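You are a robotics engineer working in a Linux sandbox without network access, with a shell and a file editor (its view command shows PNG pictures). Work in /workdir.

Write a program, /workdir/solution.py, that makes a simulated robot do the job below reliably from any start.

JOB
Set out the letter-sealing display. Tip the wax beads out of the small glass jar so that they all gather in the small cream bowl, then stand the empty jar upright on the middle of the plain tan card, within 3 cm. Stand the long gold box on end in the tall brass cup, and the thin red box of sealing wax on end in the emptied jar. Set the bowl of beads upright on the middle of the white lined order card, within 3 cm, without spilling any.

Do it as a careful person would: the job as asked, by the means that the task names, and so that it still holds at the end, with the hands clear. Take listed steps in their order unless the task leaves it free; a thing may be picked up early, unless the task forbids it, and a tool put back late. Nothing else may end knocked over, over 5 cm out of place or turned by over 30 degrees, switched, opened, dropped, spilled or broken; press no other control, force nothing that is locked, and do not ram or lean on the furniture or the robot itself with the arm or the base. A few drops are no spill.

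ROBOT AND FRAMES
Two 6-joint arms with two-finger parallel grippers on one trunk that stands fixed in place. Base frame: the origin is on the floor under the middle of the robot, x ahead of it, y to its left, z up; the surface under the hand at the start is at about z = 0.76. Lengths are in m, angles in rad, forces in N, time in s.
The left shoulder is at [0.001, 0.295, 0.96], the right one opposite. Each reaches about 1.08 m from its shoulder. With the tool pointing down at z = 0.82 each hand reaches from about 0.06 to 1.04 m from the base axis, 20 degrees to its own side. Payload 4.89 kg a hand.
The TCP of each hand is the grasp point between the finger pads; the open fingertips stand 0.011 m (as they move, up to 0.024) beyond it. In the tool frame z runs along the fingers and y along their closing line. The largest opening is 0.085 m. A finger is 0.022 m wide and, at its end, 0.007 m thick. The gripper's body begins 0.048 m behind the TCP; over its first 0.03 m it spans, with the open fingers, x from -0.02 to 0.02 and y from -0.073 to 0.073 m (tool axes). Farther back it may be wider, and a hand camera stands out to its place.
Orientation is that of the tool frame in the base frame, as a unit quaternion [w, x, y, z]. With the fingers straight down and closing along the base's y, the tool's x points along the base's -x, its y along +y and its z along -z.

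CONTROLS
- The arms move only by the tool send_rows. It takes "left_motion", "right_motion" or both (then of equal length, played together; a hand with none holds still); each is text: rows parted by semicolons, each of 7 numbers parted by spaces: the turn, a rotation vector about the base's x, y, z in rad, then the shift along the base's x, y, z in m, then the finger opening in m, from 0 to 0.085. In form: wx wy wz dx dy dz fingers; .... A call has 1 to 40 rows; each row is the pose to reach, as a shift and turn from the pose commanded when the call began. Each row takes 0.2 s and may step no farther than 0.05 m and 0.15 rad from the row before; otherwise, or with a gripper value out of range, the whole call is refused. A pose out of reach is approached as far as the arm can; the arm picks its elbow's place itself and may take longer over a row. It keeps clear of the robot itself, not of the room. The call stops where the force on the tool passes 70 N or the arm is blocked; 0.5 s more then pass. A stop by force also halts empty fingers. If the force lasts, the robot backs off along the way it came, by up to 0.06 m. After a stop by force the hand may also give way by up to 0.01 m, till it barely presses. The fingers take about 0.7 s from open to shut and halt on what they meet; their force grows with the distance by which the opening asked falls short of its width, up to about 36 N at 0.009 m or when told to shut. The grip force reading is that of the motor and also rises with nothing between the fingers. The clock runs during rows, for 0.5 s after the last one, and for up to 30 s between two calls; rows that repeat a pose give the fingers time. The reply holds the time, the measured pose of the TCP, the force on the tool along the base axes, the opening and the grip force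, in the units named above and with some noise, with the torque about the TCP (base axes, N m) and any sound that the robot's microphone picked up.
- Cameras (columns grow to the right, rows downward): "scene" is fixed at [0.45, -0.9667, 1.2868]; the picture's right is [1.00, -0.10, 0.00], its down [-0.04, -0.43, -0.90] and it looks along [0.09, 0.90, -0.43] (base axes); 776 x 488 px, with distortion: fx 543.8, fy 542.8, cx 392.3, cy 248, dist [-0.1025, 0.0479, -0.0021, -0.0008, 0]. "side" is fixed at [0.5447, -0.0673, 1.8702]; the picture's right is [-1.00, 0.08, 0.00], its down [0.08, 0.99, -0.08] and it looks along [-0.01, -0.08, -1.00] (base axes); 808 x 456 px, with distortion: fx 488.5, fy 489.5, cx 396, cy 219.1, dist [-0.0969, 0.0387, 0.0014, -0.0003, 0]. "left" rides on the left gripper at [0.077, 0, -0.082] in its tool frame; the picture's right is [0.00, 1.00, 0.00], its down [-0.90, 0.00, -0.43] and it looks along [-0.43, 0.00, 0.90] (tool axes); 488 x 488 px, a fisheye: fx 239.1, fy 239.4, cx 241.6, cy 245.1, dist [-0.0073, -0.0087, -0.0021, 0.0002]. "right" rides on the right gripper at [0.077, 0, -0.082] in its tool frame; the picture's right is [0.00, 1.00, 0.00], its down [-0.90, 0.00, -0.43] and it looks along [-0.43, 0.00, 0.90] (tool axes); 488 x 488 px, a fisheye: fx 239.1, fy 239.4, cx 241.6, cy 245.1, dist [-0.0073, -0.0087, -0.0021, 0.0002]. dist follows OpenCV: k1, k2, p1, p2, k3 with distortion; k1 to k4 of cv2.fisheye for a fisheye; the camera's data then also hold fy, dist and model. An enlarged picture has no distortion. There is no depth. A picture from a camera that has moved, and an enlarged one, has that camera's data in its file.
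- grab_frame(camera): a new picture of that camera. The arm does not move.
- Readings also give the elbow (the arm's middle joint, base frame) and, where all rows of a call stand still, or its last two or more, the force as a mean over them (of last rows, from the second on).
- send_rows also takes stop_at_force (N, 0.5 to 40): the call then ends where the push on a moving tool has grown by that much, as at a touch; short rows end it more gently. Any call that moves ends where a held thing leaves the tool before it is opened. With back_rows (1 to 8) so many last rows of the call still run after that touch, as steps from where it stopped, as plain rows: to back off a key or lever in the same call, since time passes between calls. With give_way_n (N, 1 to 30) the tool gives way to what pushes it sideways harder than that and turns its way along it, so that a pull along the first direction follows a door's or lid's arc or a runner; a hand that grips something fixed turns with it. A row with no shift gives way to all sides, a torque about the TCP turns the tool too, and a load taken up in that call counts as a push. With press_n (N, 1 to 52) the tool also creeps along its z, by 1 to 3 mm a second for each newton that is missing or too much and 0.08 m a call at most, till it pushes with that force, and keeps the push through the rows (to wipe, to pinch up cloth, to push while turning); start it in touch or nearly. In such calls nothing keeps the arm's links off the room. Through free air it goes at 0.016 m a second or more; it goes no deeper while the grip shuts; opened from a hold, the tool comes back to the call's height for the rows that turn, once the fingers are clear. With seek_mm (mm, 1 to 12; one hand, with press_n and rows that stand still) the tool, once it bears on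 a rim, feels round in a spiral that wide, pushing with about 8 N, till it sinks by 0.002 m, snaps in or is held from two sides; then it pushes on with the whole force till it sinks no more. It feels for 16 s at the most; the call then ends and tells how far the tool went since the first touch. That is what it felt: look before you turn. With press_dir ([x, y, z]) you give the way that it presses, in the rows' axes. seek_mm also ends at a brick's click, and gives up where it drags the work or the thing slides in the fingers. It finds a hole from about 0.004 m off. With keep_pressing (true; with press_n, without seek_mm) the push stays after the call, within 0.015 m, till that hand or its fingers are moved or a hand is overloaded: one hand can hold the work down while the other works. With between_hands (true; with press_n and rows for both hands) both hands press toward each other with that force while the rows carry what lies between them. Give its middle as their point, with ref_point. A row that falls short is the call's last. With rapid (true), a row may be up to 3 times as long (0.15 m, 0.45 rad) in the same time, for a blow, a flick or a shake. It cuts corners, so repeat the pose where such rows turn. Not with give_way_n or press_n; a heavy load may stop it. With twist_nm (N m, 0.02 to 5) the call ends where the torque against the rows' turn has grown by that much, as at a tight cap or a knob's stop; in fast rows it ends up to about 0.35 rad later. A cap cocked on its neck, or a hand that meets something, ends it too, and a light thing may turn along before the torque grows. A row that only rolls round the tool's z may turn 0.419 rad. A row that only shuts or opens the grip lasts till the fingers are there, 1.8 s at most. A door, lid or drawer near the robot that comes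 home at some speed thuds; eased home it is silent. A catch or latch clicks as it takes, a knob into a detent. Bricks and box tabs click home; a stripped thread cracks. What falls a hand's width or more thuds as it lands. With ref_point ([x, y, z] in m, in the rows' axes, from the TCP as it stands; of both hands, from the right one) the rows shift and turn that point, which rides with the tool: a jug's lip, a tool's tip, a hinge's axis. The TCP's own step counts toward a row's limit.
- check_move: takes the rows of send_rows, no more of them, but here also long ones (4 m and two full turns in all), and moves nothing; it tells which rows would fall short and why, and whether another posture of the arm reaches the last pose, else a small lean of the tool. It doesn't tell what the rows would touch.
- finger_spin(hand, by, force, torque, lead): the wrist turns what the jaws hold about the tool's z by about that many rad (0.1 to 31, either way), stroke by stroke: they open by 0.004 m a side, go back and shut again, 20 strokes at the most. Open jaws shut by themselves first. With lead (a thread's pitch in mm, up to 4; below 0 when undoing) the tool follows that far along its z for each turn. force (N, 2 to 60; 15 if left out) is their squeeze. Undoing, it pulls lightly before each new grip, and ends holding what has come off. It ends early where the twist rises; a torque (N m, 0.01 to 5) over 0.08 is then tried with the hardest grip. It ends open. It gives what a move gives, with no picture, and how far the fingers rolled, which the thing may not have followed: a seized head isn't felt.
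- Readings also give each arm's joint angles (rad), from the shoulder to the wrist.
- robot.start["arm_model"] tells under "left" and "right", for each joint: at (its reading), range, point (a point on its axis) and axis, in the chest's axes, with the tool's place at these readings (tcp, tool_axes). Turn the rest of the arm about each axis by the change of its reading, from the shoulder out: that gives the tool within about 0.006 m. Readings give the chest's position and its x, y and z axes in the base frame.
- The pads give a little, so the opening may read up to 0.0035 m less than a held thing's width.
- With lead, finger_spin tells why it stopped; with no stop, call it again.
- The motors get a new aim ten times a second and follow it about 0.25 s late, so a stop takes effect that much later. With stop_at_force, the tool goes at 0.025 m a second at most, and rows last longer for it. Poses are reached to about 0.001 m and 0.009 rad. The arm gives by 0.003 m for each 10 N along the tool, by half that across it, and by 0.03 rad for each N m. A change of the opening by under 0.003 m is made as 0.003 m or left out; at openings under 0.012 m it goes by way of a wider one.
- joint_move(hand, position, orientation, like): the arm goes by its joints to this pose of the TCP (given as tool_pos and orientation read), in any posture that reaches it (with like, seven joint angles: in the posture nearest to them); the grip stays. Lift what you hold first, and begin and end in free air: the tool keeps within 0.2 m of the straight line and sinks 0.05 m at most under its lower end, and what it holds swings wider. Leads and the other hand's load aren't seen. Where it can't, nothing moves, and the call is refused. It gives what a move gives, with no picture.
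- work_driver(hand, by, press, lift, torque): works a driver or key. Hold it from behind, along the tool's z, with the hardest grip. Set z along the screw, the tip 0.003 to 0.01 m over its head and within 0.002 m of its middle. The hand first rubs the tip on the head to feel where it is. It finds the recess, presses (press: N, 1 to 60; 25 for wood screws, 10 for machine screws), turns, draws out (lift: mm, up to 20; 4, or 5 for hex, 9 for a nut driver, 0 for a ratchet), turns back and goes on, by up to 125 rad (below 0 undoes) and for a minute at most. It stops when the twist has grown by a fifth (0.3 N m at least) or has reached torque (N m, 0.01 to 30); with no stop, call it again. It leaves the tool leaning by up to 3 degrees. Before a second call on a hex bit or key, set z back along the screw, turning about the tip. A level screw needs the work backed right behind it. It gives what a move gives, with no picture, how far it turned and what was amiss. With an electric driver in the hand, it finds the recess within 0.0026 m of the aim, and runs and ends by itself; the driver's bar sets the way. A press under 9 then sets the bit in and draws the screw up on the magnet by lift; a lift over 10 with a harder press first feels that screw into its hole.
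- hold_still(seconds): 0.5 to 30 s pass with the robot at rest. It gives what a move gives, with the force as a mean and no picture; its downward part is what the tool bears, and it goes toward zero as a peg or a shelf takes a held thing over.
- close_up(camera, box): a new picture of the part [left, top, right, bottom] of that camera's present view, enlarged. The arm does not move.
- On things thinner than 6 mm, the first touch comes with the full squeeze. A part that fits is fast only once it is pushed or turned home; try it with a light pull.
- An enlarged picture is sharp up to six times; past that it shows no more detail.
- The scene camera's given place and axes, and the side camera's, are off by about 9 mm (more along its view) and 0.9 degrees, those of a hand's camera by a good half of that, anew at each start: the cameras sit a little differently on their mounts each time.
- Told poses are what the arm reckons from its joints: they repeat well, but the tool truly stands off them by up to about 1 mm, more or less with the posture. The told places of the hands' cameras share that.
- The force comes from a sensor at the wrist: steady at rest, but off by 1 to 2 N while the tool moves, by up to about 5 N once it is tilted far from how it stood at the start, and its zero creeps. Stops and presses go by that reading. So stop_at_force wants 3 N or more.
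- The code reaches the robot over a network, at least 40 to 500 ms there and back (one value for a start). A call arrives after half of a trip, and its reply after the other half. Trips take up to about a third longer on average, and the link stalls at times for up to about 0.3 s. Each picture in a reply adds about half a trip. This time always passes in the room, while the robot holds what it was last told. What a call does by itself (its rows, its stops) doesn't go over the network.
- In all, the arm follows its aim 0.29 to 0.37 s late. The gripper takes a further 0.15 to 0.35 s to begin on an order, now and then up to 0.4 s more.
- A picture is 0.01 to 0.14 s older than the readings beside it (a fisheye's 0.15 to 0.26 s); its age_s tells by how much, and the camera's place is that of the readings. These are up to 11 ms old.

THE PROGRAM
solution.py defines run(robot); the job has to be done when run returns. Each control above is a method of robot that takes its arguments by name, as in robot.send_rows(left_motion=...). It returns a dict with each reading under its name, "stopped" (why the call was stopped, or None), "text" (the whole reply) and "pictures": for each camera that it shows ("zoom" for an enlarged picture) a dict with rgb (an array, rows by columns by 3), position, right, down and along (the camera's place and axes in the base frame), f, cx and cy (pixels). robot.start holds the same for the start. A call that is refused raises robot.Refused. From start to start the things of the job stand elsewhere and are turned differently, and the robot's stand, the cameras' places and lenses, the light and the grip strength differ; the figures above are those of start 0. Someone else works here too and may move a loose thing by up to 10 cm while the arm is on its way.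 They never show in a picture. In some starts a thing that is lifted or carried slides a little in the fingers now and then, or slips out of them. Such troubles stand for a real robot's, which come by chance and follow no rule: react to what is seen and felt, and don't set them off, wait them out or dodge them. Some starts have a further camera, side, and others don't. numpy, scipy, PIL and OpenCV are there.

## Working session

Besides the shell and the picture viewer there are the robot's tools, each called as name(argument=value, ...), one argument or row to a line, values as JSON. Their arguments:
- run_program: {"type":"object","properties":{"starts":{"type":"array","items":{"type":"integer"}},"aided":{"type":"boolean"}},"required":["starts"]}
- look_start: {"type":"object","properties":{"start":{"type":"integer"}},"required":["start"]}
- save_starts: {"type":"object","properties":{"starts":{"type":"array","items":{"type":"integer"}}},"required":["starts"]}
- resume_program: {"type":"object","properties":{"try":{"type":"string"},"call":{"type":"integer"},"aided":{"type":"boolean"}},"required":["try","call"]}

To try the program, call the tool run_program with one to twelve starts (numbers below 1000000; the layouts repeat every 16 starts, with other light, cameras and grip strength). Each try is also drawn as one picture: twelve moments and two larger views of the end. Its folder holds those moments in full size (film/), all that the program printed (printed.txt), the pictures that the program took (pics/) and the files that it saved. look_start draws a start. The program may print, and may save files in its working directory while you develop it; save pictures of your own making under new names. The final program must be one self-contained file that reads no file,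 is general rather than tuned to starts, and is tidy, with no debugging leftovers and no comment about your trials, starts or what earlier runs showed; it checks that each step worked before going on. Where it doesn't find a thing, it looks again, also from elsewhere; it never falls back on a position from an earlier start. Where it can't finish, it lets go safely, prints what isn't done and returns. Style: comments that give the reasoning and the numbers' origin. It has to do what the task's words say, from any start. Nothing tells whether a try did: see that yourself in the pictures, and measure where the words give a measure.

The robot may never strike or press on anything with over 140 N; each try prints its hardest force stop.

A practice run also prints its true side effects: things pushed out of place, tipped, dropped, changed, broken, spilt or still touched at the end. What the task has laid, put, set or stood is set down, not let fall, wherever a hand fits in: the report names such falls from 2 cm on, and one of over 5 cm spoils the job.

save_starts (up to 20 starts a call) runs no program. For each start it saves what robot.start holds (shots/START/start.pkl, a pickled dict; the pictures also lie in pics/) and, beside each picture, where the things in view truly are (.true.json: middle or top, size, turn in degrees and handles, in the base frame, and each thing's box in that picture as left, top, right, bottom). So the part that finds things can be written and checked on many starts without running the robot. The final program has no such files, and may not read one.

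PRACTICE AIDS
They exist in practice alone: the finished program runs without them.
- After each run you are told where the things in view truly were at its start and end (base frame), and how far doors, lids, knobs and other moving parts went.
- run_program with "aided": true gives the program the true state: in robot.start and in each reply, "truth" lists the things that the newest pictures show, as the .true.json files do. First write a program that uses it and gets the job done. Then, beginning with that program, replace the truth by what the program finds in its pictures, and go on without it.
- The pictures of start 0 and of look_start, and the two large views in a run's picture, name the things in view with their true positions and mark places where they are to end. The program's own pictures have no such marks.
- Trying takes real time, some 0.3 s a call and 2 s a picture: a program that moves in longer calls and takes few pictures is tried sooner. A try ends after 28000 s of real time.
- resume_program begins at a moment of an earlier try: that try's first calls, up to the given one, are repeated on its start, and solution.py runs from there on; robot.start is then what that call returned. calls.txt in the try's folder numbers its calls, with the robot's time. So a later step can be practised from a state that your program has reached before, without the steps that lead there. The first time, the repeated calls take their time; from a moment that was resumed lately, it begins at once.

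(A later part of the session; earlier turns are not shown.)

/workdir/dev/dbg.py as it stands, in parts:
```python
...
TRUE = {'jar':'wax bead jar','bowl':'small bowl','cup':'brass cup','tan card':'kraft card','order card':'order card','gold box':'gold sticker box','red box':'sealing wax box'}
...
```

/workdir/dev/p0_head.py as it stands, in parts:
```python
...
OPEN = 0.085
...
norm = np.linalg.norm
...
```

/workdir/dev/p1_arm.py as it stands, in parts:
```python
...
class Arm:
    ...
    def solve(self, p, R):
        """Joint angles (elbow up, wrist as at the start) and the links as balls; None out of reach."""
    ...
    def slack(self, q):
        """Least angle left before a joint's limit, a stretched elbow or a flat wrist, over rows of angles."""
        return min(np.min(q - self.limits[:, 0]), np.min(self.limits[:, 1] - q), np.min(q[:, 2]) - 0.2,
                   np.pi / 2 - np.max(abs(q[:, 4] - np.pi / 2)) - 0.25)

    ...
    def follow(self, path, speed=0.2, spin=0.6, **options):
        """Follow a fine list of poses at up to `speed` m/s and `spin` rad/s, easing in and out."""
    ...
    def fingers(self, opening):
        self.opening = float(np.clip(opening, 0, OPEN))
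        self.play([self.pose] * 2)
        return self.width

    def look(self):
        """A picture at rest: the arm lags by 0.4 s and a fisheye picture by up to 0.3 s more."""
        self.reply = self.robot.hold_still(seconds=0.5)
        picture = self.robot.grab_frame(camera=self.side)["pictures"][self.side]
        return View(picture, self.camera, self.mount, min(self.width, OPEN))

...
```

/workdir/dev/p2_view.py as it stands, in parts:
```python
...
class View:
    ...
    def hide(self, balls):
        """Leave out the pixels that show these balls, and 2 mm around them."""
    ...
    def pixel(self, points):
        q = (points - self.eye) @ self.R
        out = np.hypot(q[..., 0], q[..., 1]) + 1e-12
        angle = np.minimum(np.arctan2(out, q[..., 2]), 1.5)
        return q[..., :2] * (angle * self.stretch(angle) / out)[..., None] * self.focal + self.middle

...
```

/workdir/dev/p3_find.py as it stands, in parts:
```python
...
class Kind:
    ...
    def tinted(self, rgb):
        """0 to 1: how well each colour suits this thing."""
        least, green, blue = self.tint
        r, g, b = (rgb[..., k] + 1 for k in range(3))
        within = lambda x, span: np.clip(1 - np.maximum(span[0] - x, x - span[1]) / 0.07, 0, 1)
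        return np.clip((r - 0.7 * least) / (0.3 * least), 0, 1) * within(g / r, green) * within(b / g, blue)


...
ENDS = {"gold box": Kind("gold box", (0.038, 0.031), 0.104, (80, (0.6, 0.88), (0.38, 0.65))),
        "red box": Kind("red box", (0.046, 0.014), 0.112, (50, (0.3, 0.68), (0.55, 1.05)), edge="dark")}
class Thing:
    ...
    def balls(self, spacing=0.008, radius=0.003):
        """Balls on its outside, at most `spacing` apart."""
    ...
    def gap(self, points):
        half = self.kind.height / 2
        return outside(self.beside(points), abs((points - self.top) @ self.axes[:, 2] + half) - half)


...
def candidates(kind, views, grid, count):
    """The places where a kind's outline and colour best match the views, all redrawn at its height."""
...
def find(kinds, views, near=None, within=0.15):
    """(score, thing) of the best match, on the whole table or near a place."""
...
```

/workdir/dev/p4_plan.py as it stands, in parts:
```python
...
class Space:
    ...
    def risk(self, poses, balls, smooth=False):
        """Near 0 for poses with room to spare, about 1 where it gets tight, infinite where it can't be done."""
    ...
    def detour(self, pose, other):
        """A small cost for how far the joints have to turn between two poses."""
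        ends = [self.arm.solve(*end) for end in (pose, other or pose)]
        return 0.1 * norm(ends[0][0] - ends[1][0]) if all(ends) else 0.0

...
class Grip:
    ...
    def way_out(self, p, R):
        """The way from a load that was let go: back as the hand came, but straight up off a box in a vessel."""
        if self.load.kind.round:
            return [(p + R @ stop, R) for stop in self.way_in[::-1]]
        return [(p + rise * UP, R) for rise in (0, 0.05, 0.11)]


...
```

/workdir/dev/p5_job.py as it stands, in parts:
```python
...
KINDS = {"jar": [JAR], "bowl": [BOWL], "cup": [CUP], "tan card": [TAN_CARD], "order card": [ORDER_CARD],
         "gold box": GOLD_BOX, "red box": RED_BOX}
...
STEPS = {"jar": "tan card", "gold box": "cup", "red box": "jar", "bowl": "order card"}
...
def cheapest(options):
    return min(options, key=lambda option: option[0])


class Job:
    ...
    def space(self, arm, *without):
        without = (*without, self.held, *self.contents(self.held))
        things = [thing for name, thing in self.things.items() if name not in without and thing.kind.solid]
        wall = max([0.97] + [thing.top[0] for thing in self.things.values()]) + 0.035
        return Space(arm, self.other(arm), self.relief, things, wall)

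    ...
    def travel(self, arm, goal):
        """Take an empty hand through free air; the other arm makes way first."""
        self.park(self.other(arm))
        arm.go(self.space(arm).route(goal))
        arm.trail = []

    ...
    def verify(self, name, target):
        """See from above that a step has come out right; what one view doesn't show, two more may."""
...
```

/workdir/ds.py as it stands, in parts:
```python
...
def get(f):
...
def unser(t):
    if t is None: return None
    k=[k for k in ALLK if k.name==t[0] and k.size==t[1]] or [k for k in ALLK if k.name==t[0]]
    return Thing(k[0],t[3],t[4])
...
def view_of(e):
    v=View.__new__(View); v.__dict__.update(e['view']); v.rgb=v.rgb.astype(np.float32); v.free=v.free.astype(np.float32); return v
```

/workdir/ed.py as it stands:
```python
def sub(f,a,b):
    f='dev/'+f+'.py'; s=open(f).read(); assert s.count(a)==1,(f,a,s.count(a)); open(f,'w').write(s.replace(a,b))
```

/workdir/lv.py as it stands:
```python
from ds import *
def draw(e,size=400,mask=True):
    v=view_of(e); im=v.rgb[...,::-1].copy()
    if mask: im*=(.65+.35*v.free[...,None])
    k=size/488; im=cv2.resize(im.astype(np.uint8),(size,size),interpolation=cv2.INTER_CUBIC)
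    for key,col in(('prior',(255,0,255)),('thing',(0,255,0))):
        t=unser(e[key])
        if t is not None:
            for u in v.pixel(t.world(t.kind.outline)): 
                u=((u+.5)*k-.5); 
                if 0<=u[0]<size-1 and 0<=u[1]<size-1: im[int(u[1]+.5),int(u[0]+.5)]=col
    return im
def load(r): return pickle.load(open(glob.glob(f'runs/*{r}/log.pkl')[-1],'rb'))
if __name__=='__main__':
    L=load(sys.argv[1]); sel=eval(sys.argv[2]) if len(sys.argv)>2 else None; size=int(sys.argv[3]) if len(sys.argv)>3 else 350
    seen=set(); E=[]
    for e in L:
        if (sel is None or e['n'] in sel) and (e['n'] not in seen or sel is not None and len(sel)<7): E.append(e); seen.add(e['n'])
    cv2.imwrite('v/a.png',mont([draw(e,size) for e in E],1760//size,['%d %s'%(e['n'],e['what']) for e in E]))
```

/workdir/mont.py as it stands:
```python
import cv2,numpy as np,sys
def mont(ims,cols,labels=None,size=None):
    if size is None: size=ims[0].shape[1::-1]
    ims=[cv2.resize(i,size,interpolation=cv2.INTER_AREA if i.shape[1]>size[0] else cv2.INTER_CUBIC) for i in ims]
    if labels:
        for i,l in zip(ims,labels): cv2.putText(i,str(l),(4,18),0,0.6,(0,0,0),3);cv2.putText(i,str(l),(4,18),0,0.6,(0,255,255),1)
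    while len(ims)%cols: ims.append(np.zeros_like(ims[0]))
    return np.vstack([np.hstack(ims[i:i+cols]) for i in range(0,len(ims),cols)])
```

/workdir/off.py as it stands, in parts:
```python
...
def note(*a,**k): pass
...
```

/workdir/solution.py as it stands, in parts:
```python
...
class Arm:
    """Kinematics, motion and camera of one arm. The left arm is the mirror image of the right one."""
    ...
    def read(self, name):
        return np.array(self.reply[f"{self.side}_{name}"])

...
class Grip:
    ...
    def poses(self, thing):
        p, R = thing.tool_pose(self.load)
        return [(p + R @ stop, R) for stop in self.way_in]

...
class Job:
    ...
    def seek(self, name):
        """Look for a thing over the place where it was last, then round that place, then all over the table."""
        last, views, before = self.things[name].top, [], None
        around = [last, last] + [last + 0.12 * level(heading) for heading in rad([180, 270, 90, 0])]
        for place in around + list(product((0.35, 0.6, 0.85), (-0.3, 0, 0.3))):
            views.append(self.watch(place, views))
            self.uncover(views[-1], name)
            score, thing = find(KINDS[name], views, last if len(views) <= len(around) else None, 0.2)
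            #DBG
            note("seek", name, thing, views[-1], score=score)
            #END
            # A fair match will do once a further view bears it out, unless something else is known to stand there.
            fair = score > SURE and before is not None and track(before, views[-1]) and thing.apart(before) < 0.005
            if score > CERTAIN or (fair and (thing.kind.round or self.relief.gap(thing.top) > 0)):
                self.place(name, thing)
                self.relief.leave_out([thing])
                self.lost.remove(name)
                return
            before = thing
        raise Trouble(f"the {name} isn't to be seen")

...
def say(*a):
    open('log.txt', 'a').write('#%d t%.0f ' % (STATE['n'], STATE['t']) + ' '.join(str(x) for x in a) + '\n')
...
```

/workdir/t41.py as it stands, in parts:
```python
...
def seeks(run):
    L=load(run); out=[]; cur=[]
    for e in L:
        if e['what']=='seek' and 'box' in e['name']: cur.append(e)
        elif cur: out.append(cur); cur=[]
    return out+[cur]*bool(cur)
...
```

```bash
cd /workdir && cat t41.py ed.py build.py && ls runs | tail -30 && grep -n "seek\|INJECT\|TROUBLE" runs/029_start177/log.txt | head -50
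```

```text
from lv import *
import time
def seeks(run):
    L=load(run); out=[]; cur=[]
    for e in L:
        if e['what']=='seek' and 'box' in e['name']: cur.append(e)
        elif cur: out.append(cur); cur=[]
    return out+[cur]*bool(cur)
def rep(t,T): return 'd%.1f t%.0f/%s'%(1000*norm(middle(t)-T['centre']),np.degrees(np.arccos(t.axes[2,2] if t.kind in (GOLD_BOX[0],RED_BOX[0]) else abs(t.axes[2,1]))),T['tilt'])
if __name__=='__main__':
  for run in sys.argv[1:]:
    for E in seeks(run)[:2]:
        name=E[0]['name']; T=E[min(2,len(E)-1)]['truth'][TRUE[name]]
        for n in (2,3,4):
            if n>len(E): break
            views=[view_of(e) for e in E[:n]]; t0=time.time()
            C=fallen(KINDS[name],views,np.array(T['centre'])+[.03,-.04,0]); t1=time.time()
            res=[]
            for c in C:
                f=fit(c,*views,freedoms=ANYHOW)[0]; res.append((sorted([rated(f,v)[0] for v in views])[::-1],rep(c,T),rep(f,T)))
            print(run,name,n,'%.1fs %.1fs'%(t1-t0,time.time()-t1),len(C))
            for r in res[:4]: print('    ',np.round(r[0],2),r[1],'->',r[2])
def sub(f,a,b):
    f='dev/'+f+'.py'; s=open(f).read(); assert s.count(a)==1,(f,a,s.count(a)); open(f,'w').write(s.replace(a,b))
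import re,sys
s=''.join(open(f'dev/{f}.py').read() for f in ['p0_head','p2_view','p3_find','p1_arm','p4_plan','p5_job'])
if 'final' in sys.argv: s=re.sub(r' *#DBG\n.*?#END\n','',s,flags=re.S)
else: s+=open('dev/dbg.py').read()
open('solution.py','w').write(s); compile(s,'solution.py','exec'); print(s.count('\n'),'lines')
026_start146
026_start147
026_start148
026_start149
026_start150
027_start142
028_start151
028_start152
028_start153
028_start154
028_start155
028_start156
028_start157
028_start158
028_start159
028_start160
028_start161
028_start162
029_start168
029_start169
029_start170
029_start171
029_start172
029_start173
029_start174
029_start175
029_start176
029_start177
029_start178
029_start179
1:#0 t0 INJECT ir/runs/029_start177 ('red box', 3) [np.str_('tan card'), np.str_('order card')]
23:#86 t183 INJECT move tan card [ 0.0106 -0.0404  0.    ]
91:#182 t349 INJECT slip red box [0.6474 0.1453 0.9609]
92:#182 t349 TROUBLE the right arm stopped: the held thing left the tool (made up)
96:#190 t362 seek red box [0.6536 0.2237 0.767 ] err[-19.4 16.7 -50.0] tilt 86 s0.25
97:#193 t366 seek red box [0.6054 0.3198 0.783 ] err[-67.6 112.8 -34.0] tilt 86 s0.17
98:#196 t371 seek red box [0.7024 0.1895 0.783 ] err[29.4 -17.5 -34.0] tilt 86 s0.27
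99:#199 t376 seek red box [0.7024 0.1895 0.783 ] err[29.4 -17.5 -34.0] tilt 86 s0.27
100:#202 t382 seek red box [0.6054 0.3198 0.783 ] err[-67.6 112.8 -34.0] tilt 86 s0.17
101:#205 t387 seek red box [0.6054 0.3198 0.783 ] err[-67.6 112.8 -34.0] tilt 86 s0.17
102:#208 t395 seek red box [ 0.4966 -0.1854  0.767 ] err[-176.4 -392.4 -50.0] tilt 86 s0.42
103:#211 t403 seek red box [ 0.4966 -0.1854  0.767 ] err[-176.4 -392.4 -50.0] tilt 86 s0.42
104:#215 t415 seek red box [ 0.4966 -0.1854  0.767 ] err[-176.4 -392.4 -50.0] tilt 86 s0.42
105:#219 t426 seek red box [ 0.4953 -0.1841  0.767 ] err[-177.7 -391.1 -50.0] tilt 86 s0.45
106:#222 t437 seek red box [ 0.4953 -0.1841  0.767 ] err[-177.7 -391.1 -50.0] tilt 86 s0.45
107:#225 t445 seek red box [ 0.4953 -0.1841  0.767 ] err[-177.7 -391.1 -50.0] tilt 86 s0.45
108:#228 t454 seek red box [ 0.4953 -0.1841  0.767 ] err[-177.7 -391.1 -50.0] tilt 86 s0.45
109:#231 t462 seek red box [ 0.4953 -0.1841  0.767 ] err[-177.7 -391.1 -50.0] tilt 86 s0.45
110:#235 t478 seek red box [ 0.4953 -0.1841  0.767 ] err[-177.7 -391.1 -50.0] tilt 86 s0.45
111:#235 t478 TROUBLE the red box isn't to be seen
112:#238 t485 seek red box [0.6534 0.2263 0.767 ] err[-19.6 19.3 -50.0] tilt 86 s0.35
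113:#241 t490 seek red box [0.7062 0.1813 0.783 ] err[33.2 -25.7 -34.0] tilt 86 s0.35
114:#244 t495 seek red box [0.7032 0.1924 0.783 ] err[30.2 -14.6 -34.0] tilt 86 s0.26
115:#247 t501 seek red box [0.7032 0.1924 0.783 ] err[30.2 -14.6 -34.0] tilt 86 s0.26
116:#250 t506 seek red box [0.7422 0.1175 0.783 ] err[69.2 -89.5 -34.0] tilt 86 s0.09
117:#253 t512 seek red box [0.7422 0.1175 0.783 ] err[69.2 -89.5 -34.0] tilt 86 s0.09
118:#257 t523 seek red box [ 0.4908 -0.1844  0.767 ] err[-182.2 -391.4 -50.0] tilt 86 s0.82
119:#260 t531 seek red box [ 0.4908 -0.1844  0.767 ] err[-182.2 -391.4 -50.0] tilt 86 s0.82
122:#264 t544 TROUBLE the red box isn't where it was
123:#268 t548 seek red box [ 0.5265 -0.1531  0.767 ] err[-146.5 -360.1 -50.0] tilt 86 s0.36
124:#271 t553 seek red box [ 0.4956 -0.1862  0.767 ] err[-177.4 -393.2 -50.0] tilt 86 s0.40
125:#274 t558 seek red box [ 0.5272 -0.153   0.767 ] err[-145.8 -360.0 -50.0] tilt 86 s0.39
126:#277 t564 seek red box [ 0.5272 -0.153   0.767 ] err[-145.8 -360.0 -50.0] tilt 86 s0.39
127:#280 t570 seek red box [ 0.5272 -0.153   0.767 ] err[-145.8 -360.0 -50.0] tilt 86 s0.39
128:#283 t575 seek red box [ 0.5271 -0.1532  0.767 ] err[-145.9 -360.2 -50.0] tilt 86 s0.40
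129:#286 t581 seek red box [ 0.829  -0.1603  0.783 ] err[156.0 -367.3 -34.0] tilt 86 s0.41
130:#289 t589 seek red box [ 0.829  -0.1603  0.783 ] err[156.0 -367.3 -34.0] tilt 86 s0.41
131:#293 t601 seek red box [ 0.829  -0.1603  0.783 ] err[156.0 -367.3 -34.0] tilt 86 s0.41
132:#297 t612 seek red box [ 0.5271 -0.1531  0.767 ] err[-145.9 -360.1 -50.0] tilt 86 s0.40
133:#300 t620 seek red box [ 0.5271 -0.1531  0.767 ] err[-145.9 -360.1 -50.0] tilt 86 s0.40
134:#303 t628 seek red box [ 0.5271 -0.1531  0.767 ] err[-145.9 -360.1 -50.0] tilt 86 s0.40
135:#306 t638 seek red box [ 0.5271 -0.1531  0.767 ] err[-145.9 -360.1 -50.0] tilt 86 s0.40
136:#309 t646 seek red box [ 0.5271 -0.1531  0.767 ] err[-145.9 -360.1 -50.0] tilt 86 s0.40
137:#313 t661 seek red box [ 0.5271 -0.1531  0.767 ] err[-145.9 -360.1 -50.0] tilt 86 s0.40
138:#313 t661 TROUBLE the red box isn't to be seen
139:#317 t676 seek red box [ 0.527  -0.1528  0.767 ] err[-146.0 -359.8 -50.0] tilt 86 s0.33
140:#320 t681 seek red box [ 0.527  -0.1531  0.767 ] err[-146.0 -360.1 -50.0] tilt 86 s0.41
141:#323 t686 seek red box [ 0.527  -0.1531  0.767 ] err[-146.0 -360.1 -50.0] tilt 86 s0.41
142:#326 t692 seek red box [ 0.5268 -0.1493  0.767 ] err[-146.2 -356.3 -50.0] tilt 86 s0.39
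143:#329 t697 seek red box [ 0.5268 -0.1493  0.767 ] err[-146.2 -356.3 -50.0] tilt 86 s0.39
```

```bash
cd /workdir && cat > e_a.py <<'EOF'
from ed import sub
# (a) rise only as far as the arm reaches
sub('p1_arm', '''    def play(self, poses, **options):''', '''    def reaches(self, pose):
        solved = self.solve(*pose)
        return solved is not None and self.slack(solved[0][None]) > 0

    def play(self, poses, **options):''')
sub('p5_job', '''        arm.follow(grip.way_out(*arm.pose)[1:], speed=0.04)
''', '''        arm.follow(filter(arm.reaches, grip.way_out(*arm.pose)[1:]), speed=0.04)
''')
# (c)
sub('p3_find', 'for thing in candidates(kind, views, grid, 4):', 'for thing in candidates(kind, views, grid, 7):')
# watch
sub('p5_job', '''                cost = 5 * back + 3 * rise + norm(pose[0] - arm.p) + space.detour(pose, arm.pose)
                cost += sum(2 * np.exp(-norm(eye - view.eye) / 0.05) for view in earlier)
                options.append((cost + space.risk([pose], balls), arm, pose))
        _, arm, pose = cheapest(options)
        self.travel(arm, pose)
        return arm.look()
''', '''                # The more the hand leans, the more of the place its fingers hide.
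                cost = 5 * back + 3 * rise + lean + norm(pose[0] - arm.p) + space.detour(pose, arm.pose)
                cost += sum(2 * np.exp(-norm(eye - view.eye) / 0.05) for view in earlier)
                options.append((cost + space.risk([pose], balls), arm, pose))
        _, arm, pose = cheapest(options)
        self.travel(arm, pose)
        arm.fingers(OPEN)
        return arm.look()
''')
# (d)
sub('p5_job', '''            score, _ = find([ENDS[other]], [view], self.things[vessel].top, 0.03)
            #DBG
            note("end", other, None, view, score=score)
            #END
            return other if score < 0.4 else None
''', '''            score, end = find([ENDS[other]], [view], self.things[vessel].top, 0.03)
            #DBG
            note("end", other, None, view, score=score)
            #END
            if score < 0.4:
                return other
            self.things[other] = end
            return None
''')
sub('p5_job', '''            if self.things[name].gap(self.things[other].balls(0.01, 0)[:, :3]).min() < 0.019:
''', '''            if other not in self.boxed and self.things[name].gap(self.things[other].balls(0.01, 0)[:, :3]).min() < 0.019:
''')
EOF
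python e_a.py; grep -h " end \(gold\|red\)" runs/02[689]_*/log.txt | awk '{print $4,$NF}' | sort | awk '{a[$1]=a[$1]" "$2} END{for(k in a) print k,a[k]}'; cat lv.py | head -40
```

```text
gold  s0.96 s1.00 s1.00 s1.00 s1.00 s1.00 s1.00 s1.00 s1.00 s1.00 s1.00 s1.00 s1.00 s1.00 s1.00 s1.00 s1.00 s1.00 s1.00 s1.00 s1.00 s1.00 s1.00 s1.00 s1.00 s1.00 s1.00 s1.00 s1.00 s1.00 s1.00 s1.00 s1.00 s1.00 s1.00 s1.00 s1.00 s1.00 s1.00 s1.00 s1.00 s1.00 s1.00 s1.00 s1.00 s1.00 s1.00 s1.00 s1.00 s1.00 s1.00 s1.00 s1.00 s1.00 s1.00 s1.00 s1.00 s1.00 s1.00 s1.00 s1.00 s1.00 s1.00 s1.00 s1.00 s1.00
red  s0.61 s0.78 s0.83 s0.83 s0.89 s0.89 s0.89 s0.93 s0.93 s0.94 s0.95 s0.95 s0.95 s0.95 s0.95 s0.95 s0.95 s0.95 s0.97 s0.97 s0.97 s0.97 s0.97 s0.97 s1.00 s1.00 s1.00 s1.00 s1.00 s1.00 s1.00 s1.00 s1.00 s1.00 s1.00 s1.00 s1.00 s1.00 s1.00 s1.00 s1.00 s1.00 s1.00 s1.00 s1.00 s1.00 s1.00 s1.00 s1.00 s1.00 s1.00 s1.00 s1.00 s1.00 s1.00 s1.00 s1.00 s1.00 s1.00 s1.00 s1.00 s1.00 s1.00 s1.00
from ds import *
def draw(e,size=400,mask=True):
    v=view_of(e); im=v.rgb[...,::-1].copy()
    if mask: im*=(.65+.35*v.free[...,None])
    k=size/488; im=cv2.resize(im.astype(np.uint8),(size,size),interpolation=cv2.INTER_CUBIC)
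    for key,col in(('prior',(255,0,255)),('thing',(0,255,0))):
        t=unser(e[key])
        if t is not None:
            for u in v.pixel(t.world(t.kind.outline)): 
                u=((u+.5)*k-.5); 
                if 0<=u[0]<size-1 and 0<=u[1]<size-1: im[int(u[1]+.5),int(u[0]+.5)]=col
    return im
def load(r): return pickle.load(open(glob.glob(f'runs/*{r}/log.pkl')[-1],'rb'))
if __name__=='__main__':
    L=load(sys.argv[1]); sel=eval(sys.argv[2]) if len(sys.argv)>2 else None; size=int(sys.argv[3]) if len(sys.argv)>3 else 350
    seen=set(); E=[]
    for e in L:
        if (sel is None or e['n'] in sel) and (e['n'] not in seen or sel is not None and len(sel)<7): E.append(e); seen.add(e['n'])
    cv2.imwrite('v/a.png',mont([draw(e,size) for e in E],1760//size,['%d %s'%(e['n'],e['what']) for e in E]))
```

```bash
cd /workdir && python build.py && cat ds.py && cat > t42.py <<'EOF'
from lv import *
for run in sorted(glob.glob('runs/028_*')):
    L=pickle.load(open(run+'/log.pkl','rb')); out={'cup':[], 'jar':[]}; stage=0
    for e in L:
        if e['what']=='spot' and e['name'] in ('cup','jar') and e['thing'] is not None:
            box='gold box' if e['name']=='cup' else 'red box'
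            T=e['truth'].get(TRUE[box]); t=unser(e['thing']); v=view_of(e)
            if T is None or T['centre'][2]>0.79 : continue
            if norm(v.eye[:2]-t.top[:2])>0.12: continue
            out[e['name']].append(round(find([ENDS[box]],[v],t.top,0.03)[0],2))
    print(run,out)
EOF
OMP_NUM_THREADS=1 python t42.py
```

```text
1771 lines
import pickle,glob,os,time,sys
for f in ['p0_head','p2_view','p3_find','p1_arm','p4_plan','p5_job','dbg']: exec(compile(open(f'dev/{f}.py').read(),f,'exec'))
from mont import mont
def say(*a): pass
FS=sorted(glob.glob('runs/00[45]*/survey.pkl'))
def cam_in_tool(st,side):
    c,R=camera_pose(st['pictures'][side]); T=Rotation.from_quat(np.roll(st[side+'_orientation'],-1)).as_matrix()
    return T.T@(c-st[side+'_tool_pos']),T.T@R
def get(f):
    d=pickle.load(open(f,'rb')); vs=[]; c=f.replace('survey.pkl','mounts.pkl')
    ms=pickle.load(open(c,'rb')) if os.path.exists(c) else {}
    for side in('right','left'):
        v=[View(p,cam_in_tool(d['start'],side),ms.get(side,np.zeros(6)),OPEN) for p in d[side]]
        if side not in ms: ms[side]=calibrate(v)
        vs+=v
    pickle.dump(ms,open(c,'wb'))
    return vs,d['truth']
ALLK=[JAR,BOWL,CUP,TAN_CARD,ORDER_CARD]+GOLD_BOX+RED_BOX
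def unser(t):
    if t is None: return None
    k=[k for k in ALLK if k.name==t[0] and k.size==t[1]] or [k for k in ALLK if k.name==t[0]]
    return Thing(k[0],t[3],t[4])
class Fake:
    def __init__(s,start): s.start=start
def job_of(f):
    c=f.replace('survey.pkl','job2.pkl'); d=pickle.load(open(f,'rb')); j=Job(Fake(d['start'])); j.poured=False
    if not os.path.exists(c):
        vs=get(f)[0]; th={n:find(k,vs)[1] for n,k in KINDS.items()}; r=Relief.__new__(Relief)
        pickle.dump(({n:ser(t) for n,t in th.items()},r.sweep(vs)),open(c,'wb'))
    th,(layer,sure)=pickle.load(open(c,'rb')); j.relief=Relief.__new__(Relief); j.relief.layer,j.relief.sure=layer,sure
    j.things={n:unser(t) for n,t in th.items()}; j.relief.leave_out(j.things.values())
    return j
def view_of(e):
    v=View.__new__(View); v.__dict__.update(e['view']); v.rgb=v.rgb.astype(np.float32); v.free=v.free.astype(np.float32); return v
runs/028_start151 {'cup': [np.float64(0.31)], 'jar': [np.float64(0.35), np.float64(0.57), 0.0]}
runs/028_start152 {'cup': [np.float64(0.36)], 'jar': [np.float64(0.31), np.float64(0.3), 0.0]}
runs/028_start153 {'cup': [0.0], 'jar': [np.float64(0.51), np.float64(0.19), 0.0]}
runs/028_start154 {'cup': [0.0], 'jar': [np.float64(0.56), np.float64(0.59), 0.0]}
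runs/028_start155 {'cup': [0.0], 'jar': [0.0, np.float64(0.36), 0.0]}
runs/028_start156 {'cup': [np.float64(0.3)], 'jar': [np.float64(0.4), np.float64(0.22), 0.0]}
runs/028_start157 {'cup': [np.float64(0.3)], 'jar': [np.float64(0.4), np.float64(0.54), 0.0]}
runs/028_start158 {'cup': [0.0, 0.0], 'jar': [np.float64(0.4), np.float64(0.28), 0.0]}
runs/028_start159 {'cup': [np.float64(0.3)], 'jar': [np.float64(0.54), np.float64(0.39), 0.0]}
runs/028_start160 {'cup': [np.float64(0.31)], 'jar': [np.float64(0.28), np.float64(0.42), 0.0]}
runs/028_start161 {'cup': [0.0], 'jar': [np.float64(0.16), np.float64(0.26), 0.0]}
runs/028_start162 {'cup': [np.float64(0.28)], 'jar': [np.float64(0.56), np.float64(0.25), 0.0]}
```

```bash
cd /workdir && cat > e_b.py <<'EOF'
from ed import sub
sub('p5_job','if score < 0.4:','if score < 0.5:')
sub('p5_job','''        last, views, before = self.things[name].top, [], None
''','''        last, views, before = self.things[name].top, [], None
        if name in ENDS and norm(last[:2] - self.things[STEPS[name]].top[:2]) < 0.08:
            # It may have dropped right into its vessel.
            self.lost.remove(name)
            self.boxed.add(name)
            self.verify(name, STEPS[name])
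            if name in self.boxed:
                return
''')
EOF
python e_b.py && cat > t43.py <<'EOF'
from t41 import *
ims=[];lab=[]
for run in sorted(glob.glob('runs/02[679]_*')):
    try: S=seeks(run[5:])
    except Exception as ex: continue
    for E in S[:1]:
        name=E[0]['name']; T=E[min(2,len(E)-1)]['truth'][TRUE[name]]
        print(run,name,len(E),np.round(T['centre'],3),T['tilt'],[round(e['score'],2) for e in E[:4]])
        for e in E[:3]:
            v=view_of(e); u=v.pixel(np.array(T['centre'])).astype(int).clip(90,398)
            c=lambda im: cv2.resize(im[u[1]-90:u[1]+90,u[0]-90:u[0]+90].astype(np.uint8),(216,216))
            ims+=[c(v.rgb[...,::-1]),c(np.dstack([KINDS[name][0].tinted(v.rgb)*255*v.free]*3))]; lab+=[run[-3:],'']
cv2.imwrite('v/a.png',mont(ims,8,lab))
EOF
OMP_NUM_THREADS=1 python t43.py
```

```text
runs/026_start142 gold box 1 [0.857 0.027 0.775] 0 [np.float64(1.0)]
runs/029_start172 gold box 1 [0.813 0.132 0.775] 0 [np.float64(1.0)]
runs/029_start173 gold box 1 [0.813 0.097 0.775] 0 [np.float64(1.0)]
runs/029_start174 gold box 23 [ 0.939 -0.032  0.814] 90 [np.float64(0.3), np.float64(0.76), np.float64(0.67), np.float64(0.67)]
runs/029_start175 red box 1 [0.804 0.076 0.783] 0 [np.float64(1.0)]
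runs/029_start176 red box 2 [ 0.887 -0.027  0.783] 0 [np.float64(0.83), np.float64(0.93)]
runs/029_start177 red box 23 [0.673 0.207 0.817] 86 [np.float64(0.25), np.float64(0.17), np.float64(0.27), np.float64(0.27)]
runs/029_start179 gold box 1 [ 0.87  -0.053  0.775] 0 [np.float64(1.0)]
```

View /workdir/v/a.png

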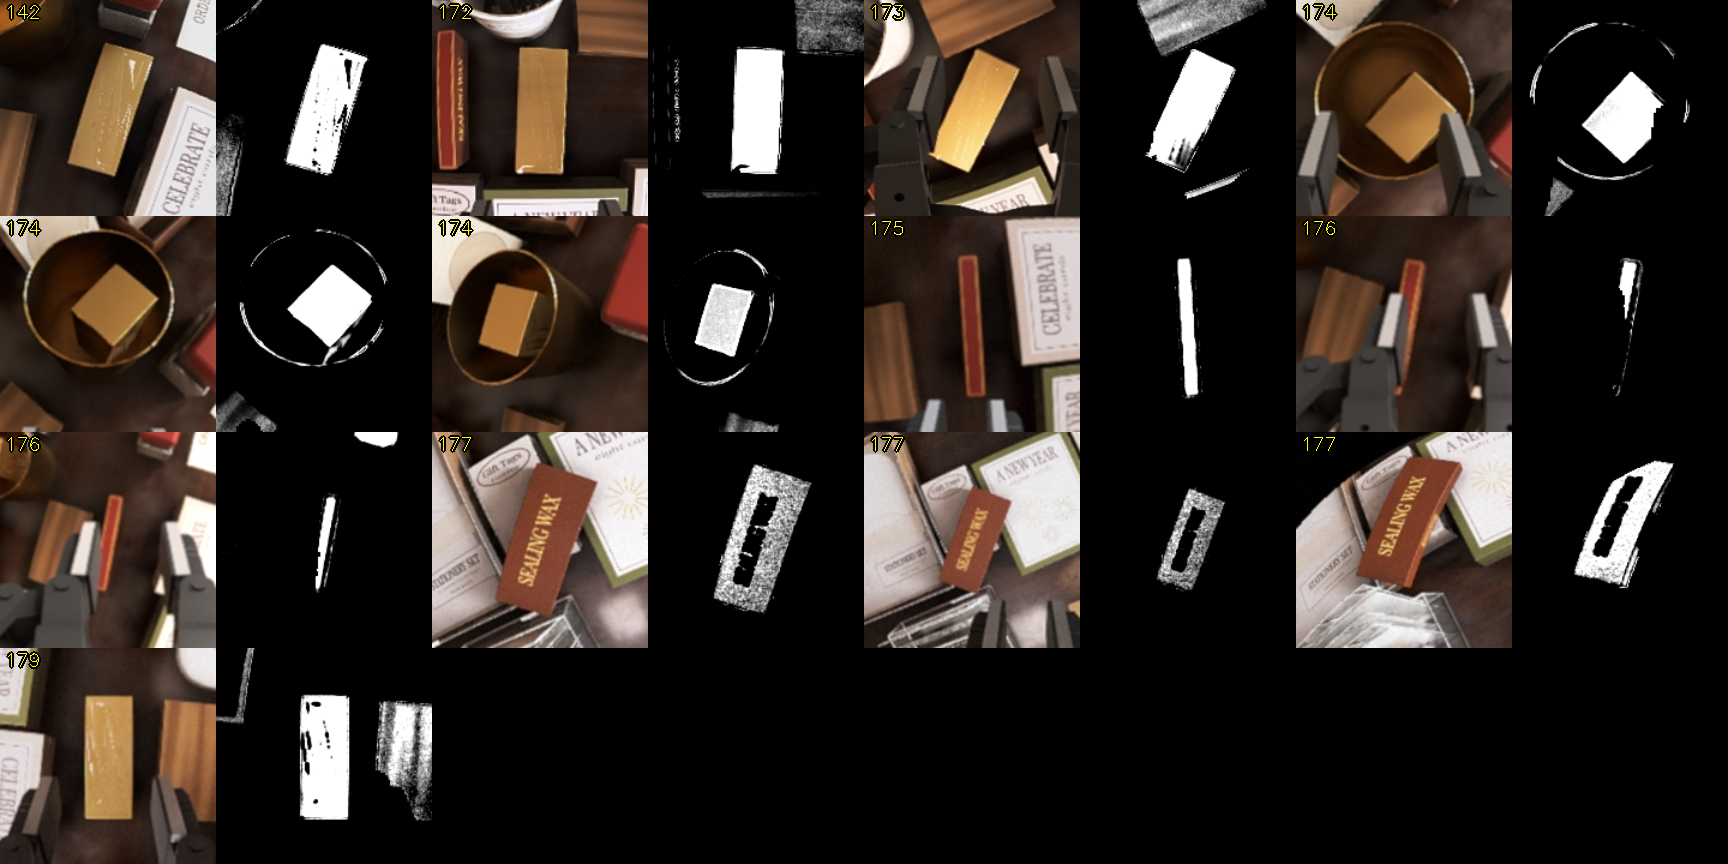

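```bash
cd /workdir && cat > dev/inj2.py <<'EOF'


# DEV ONLY: made-up slips of the boxes, several a run, to gather pictures of fallen boxes
import os, re, zlib
def inject(robot):
    m = re.search(r'start(\d+)', os.getcwd())
    seed = int(m.group(1)) if m else zlib.crc32(robot.start['pictures']['left']['rgb'].tobytes())
    rng = np.random.default_rng(seed)
    first = ['gold box', 'red box'][seed % 2]
    S = dict(left={'gold box': N * (first == 'gold box'), 'red box': N}, count=0, at=0, job=None)
    fetch, play = Job.fetch, Arm.play
    def fetch2(job, name, target):
        S['job'] = None
        arm = fetch(job, name, target)
        S.update(job=job, count=0, at=int(rng.choice([1, 1, 2]))); return arm
    def play2(arm, poses, **options):
        job = S['job']
        if job and arm.load and S['left'].get(job.held) and not options and norm(poses[-1][0] - arm.p) > 0.015 and len(poses) < 40:
            S['count'] += 1
            if S['count'] == S['at']:
                k = max(2, int(len(poses) * rng.uniform(0.1, 0.9))); S['left'][job.held] -= 1
                play(arm, poses[:k]); shut = arm.opening
                arm.opening = min(OPEN, arm.grip.width + 0.008); play(arm, [arm.pose] * 3); arm.opening = shut
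                say('INJECT slip', job.held, arm.p)
                return 'the held thing left the tool (made up %d)' % rng.integers(1000)
        return play(arm, poses, **options)
    Job.fetch, Arm.play = fetch2, play2
    attempt = Job.attempt
    def attempt2(job, *a):
        out = attempt(job, *a)
        for k in job.mishaps:
            if "to be seen" in k and QUIT: job.mishaps[k] = 9
        return out
    Job.attempt = attempt2
_run2 = run
def run(robot):
    inject(robot); _run2(robot)
EOF
python - <<'EOF'
import os; os.chdir('/workdir')
from ed import sub
sub('p5_job','for place in around + list(product((0.35, 0.6, 0.85), (-0.3, 0, 0.3))):','for place in around + list(product((0.35, 0.6, 0.85), (-0.3, 0, 0.3))):  ')
sub('p5_job','(-0.3, 0, 0.3))):  ','(-0.3, 0, 0.3))):')
EOF
python build.py && sed -i 's/for place in around + list(product((0.35, 0.6, 0.85), (-0.3, 0, 0.3))):/for place in around:/' solution.py && cat dev/inj2.py >> solution.py && echo "N=2; QUIT=True" >> solution.py && python -c "compile(open('/workdir/solution.py').read(),'s','exec')"
```

```text
1778 lines
```

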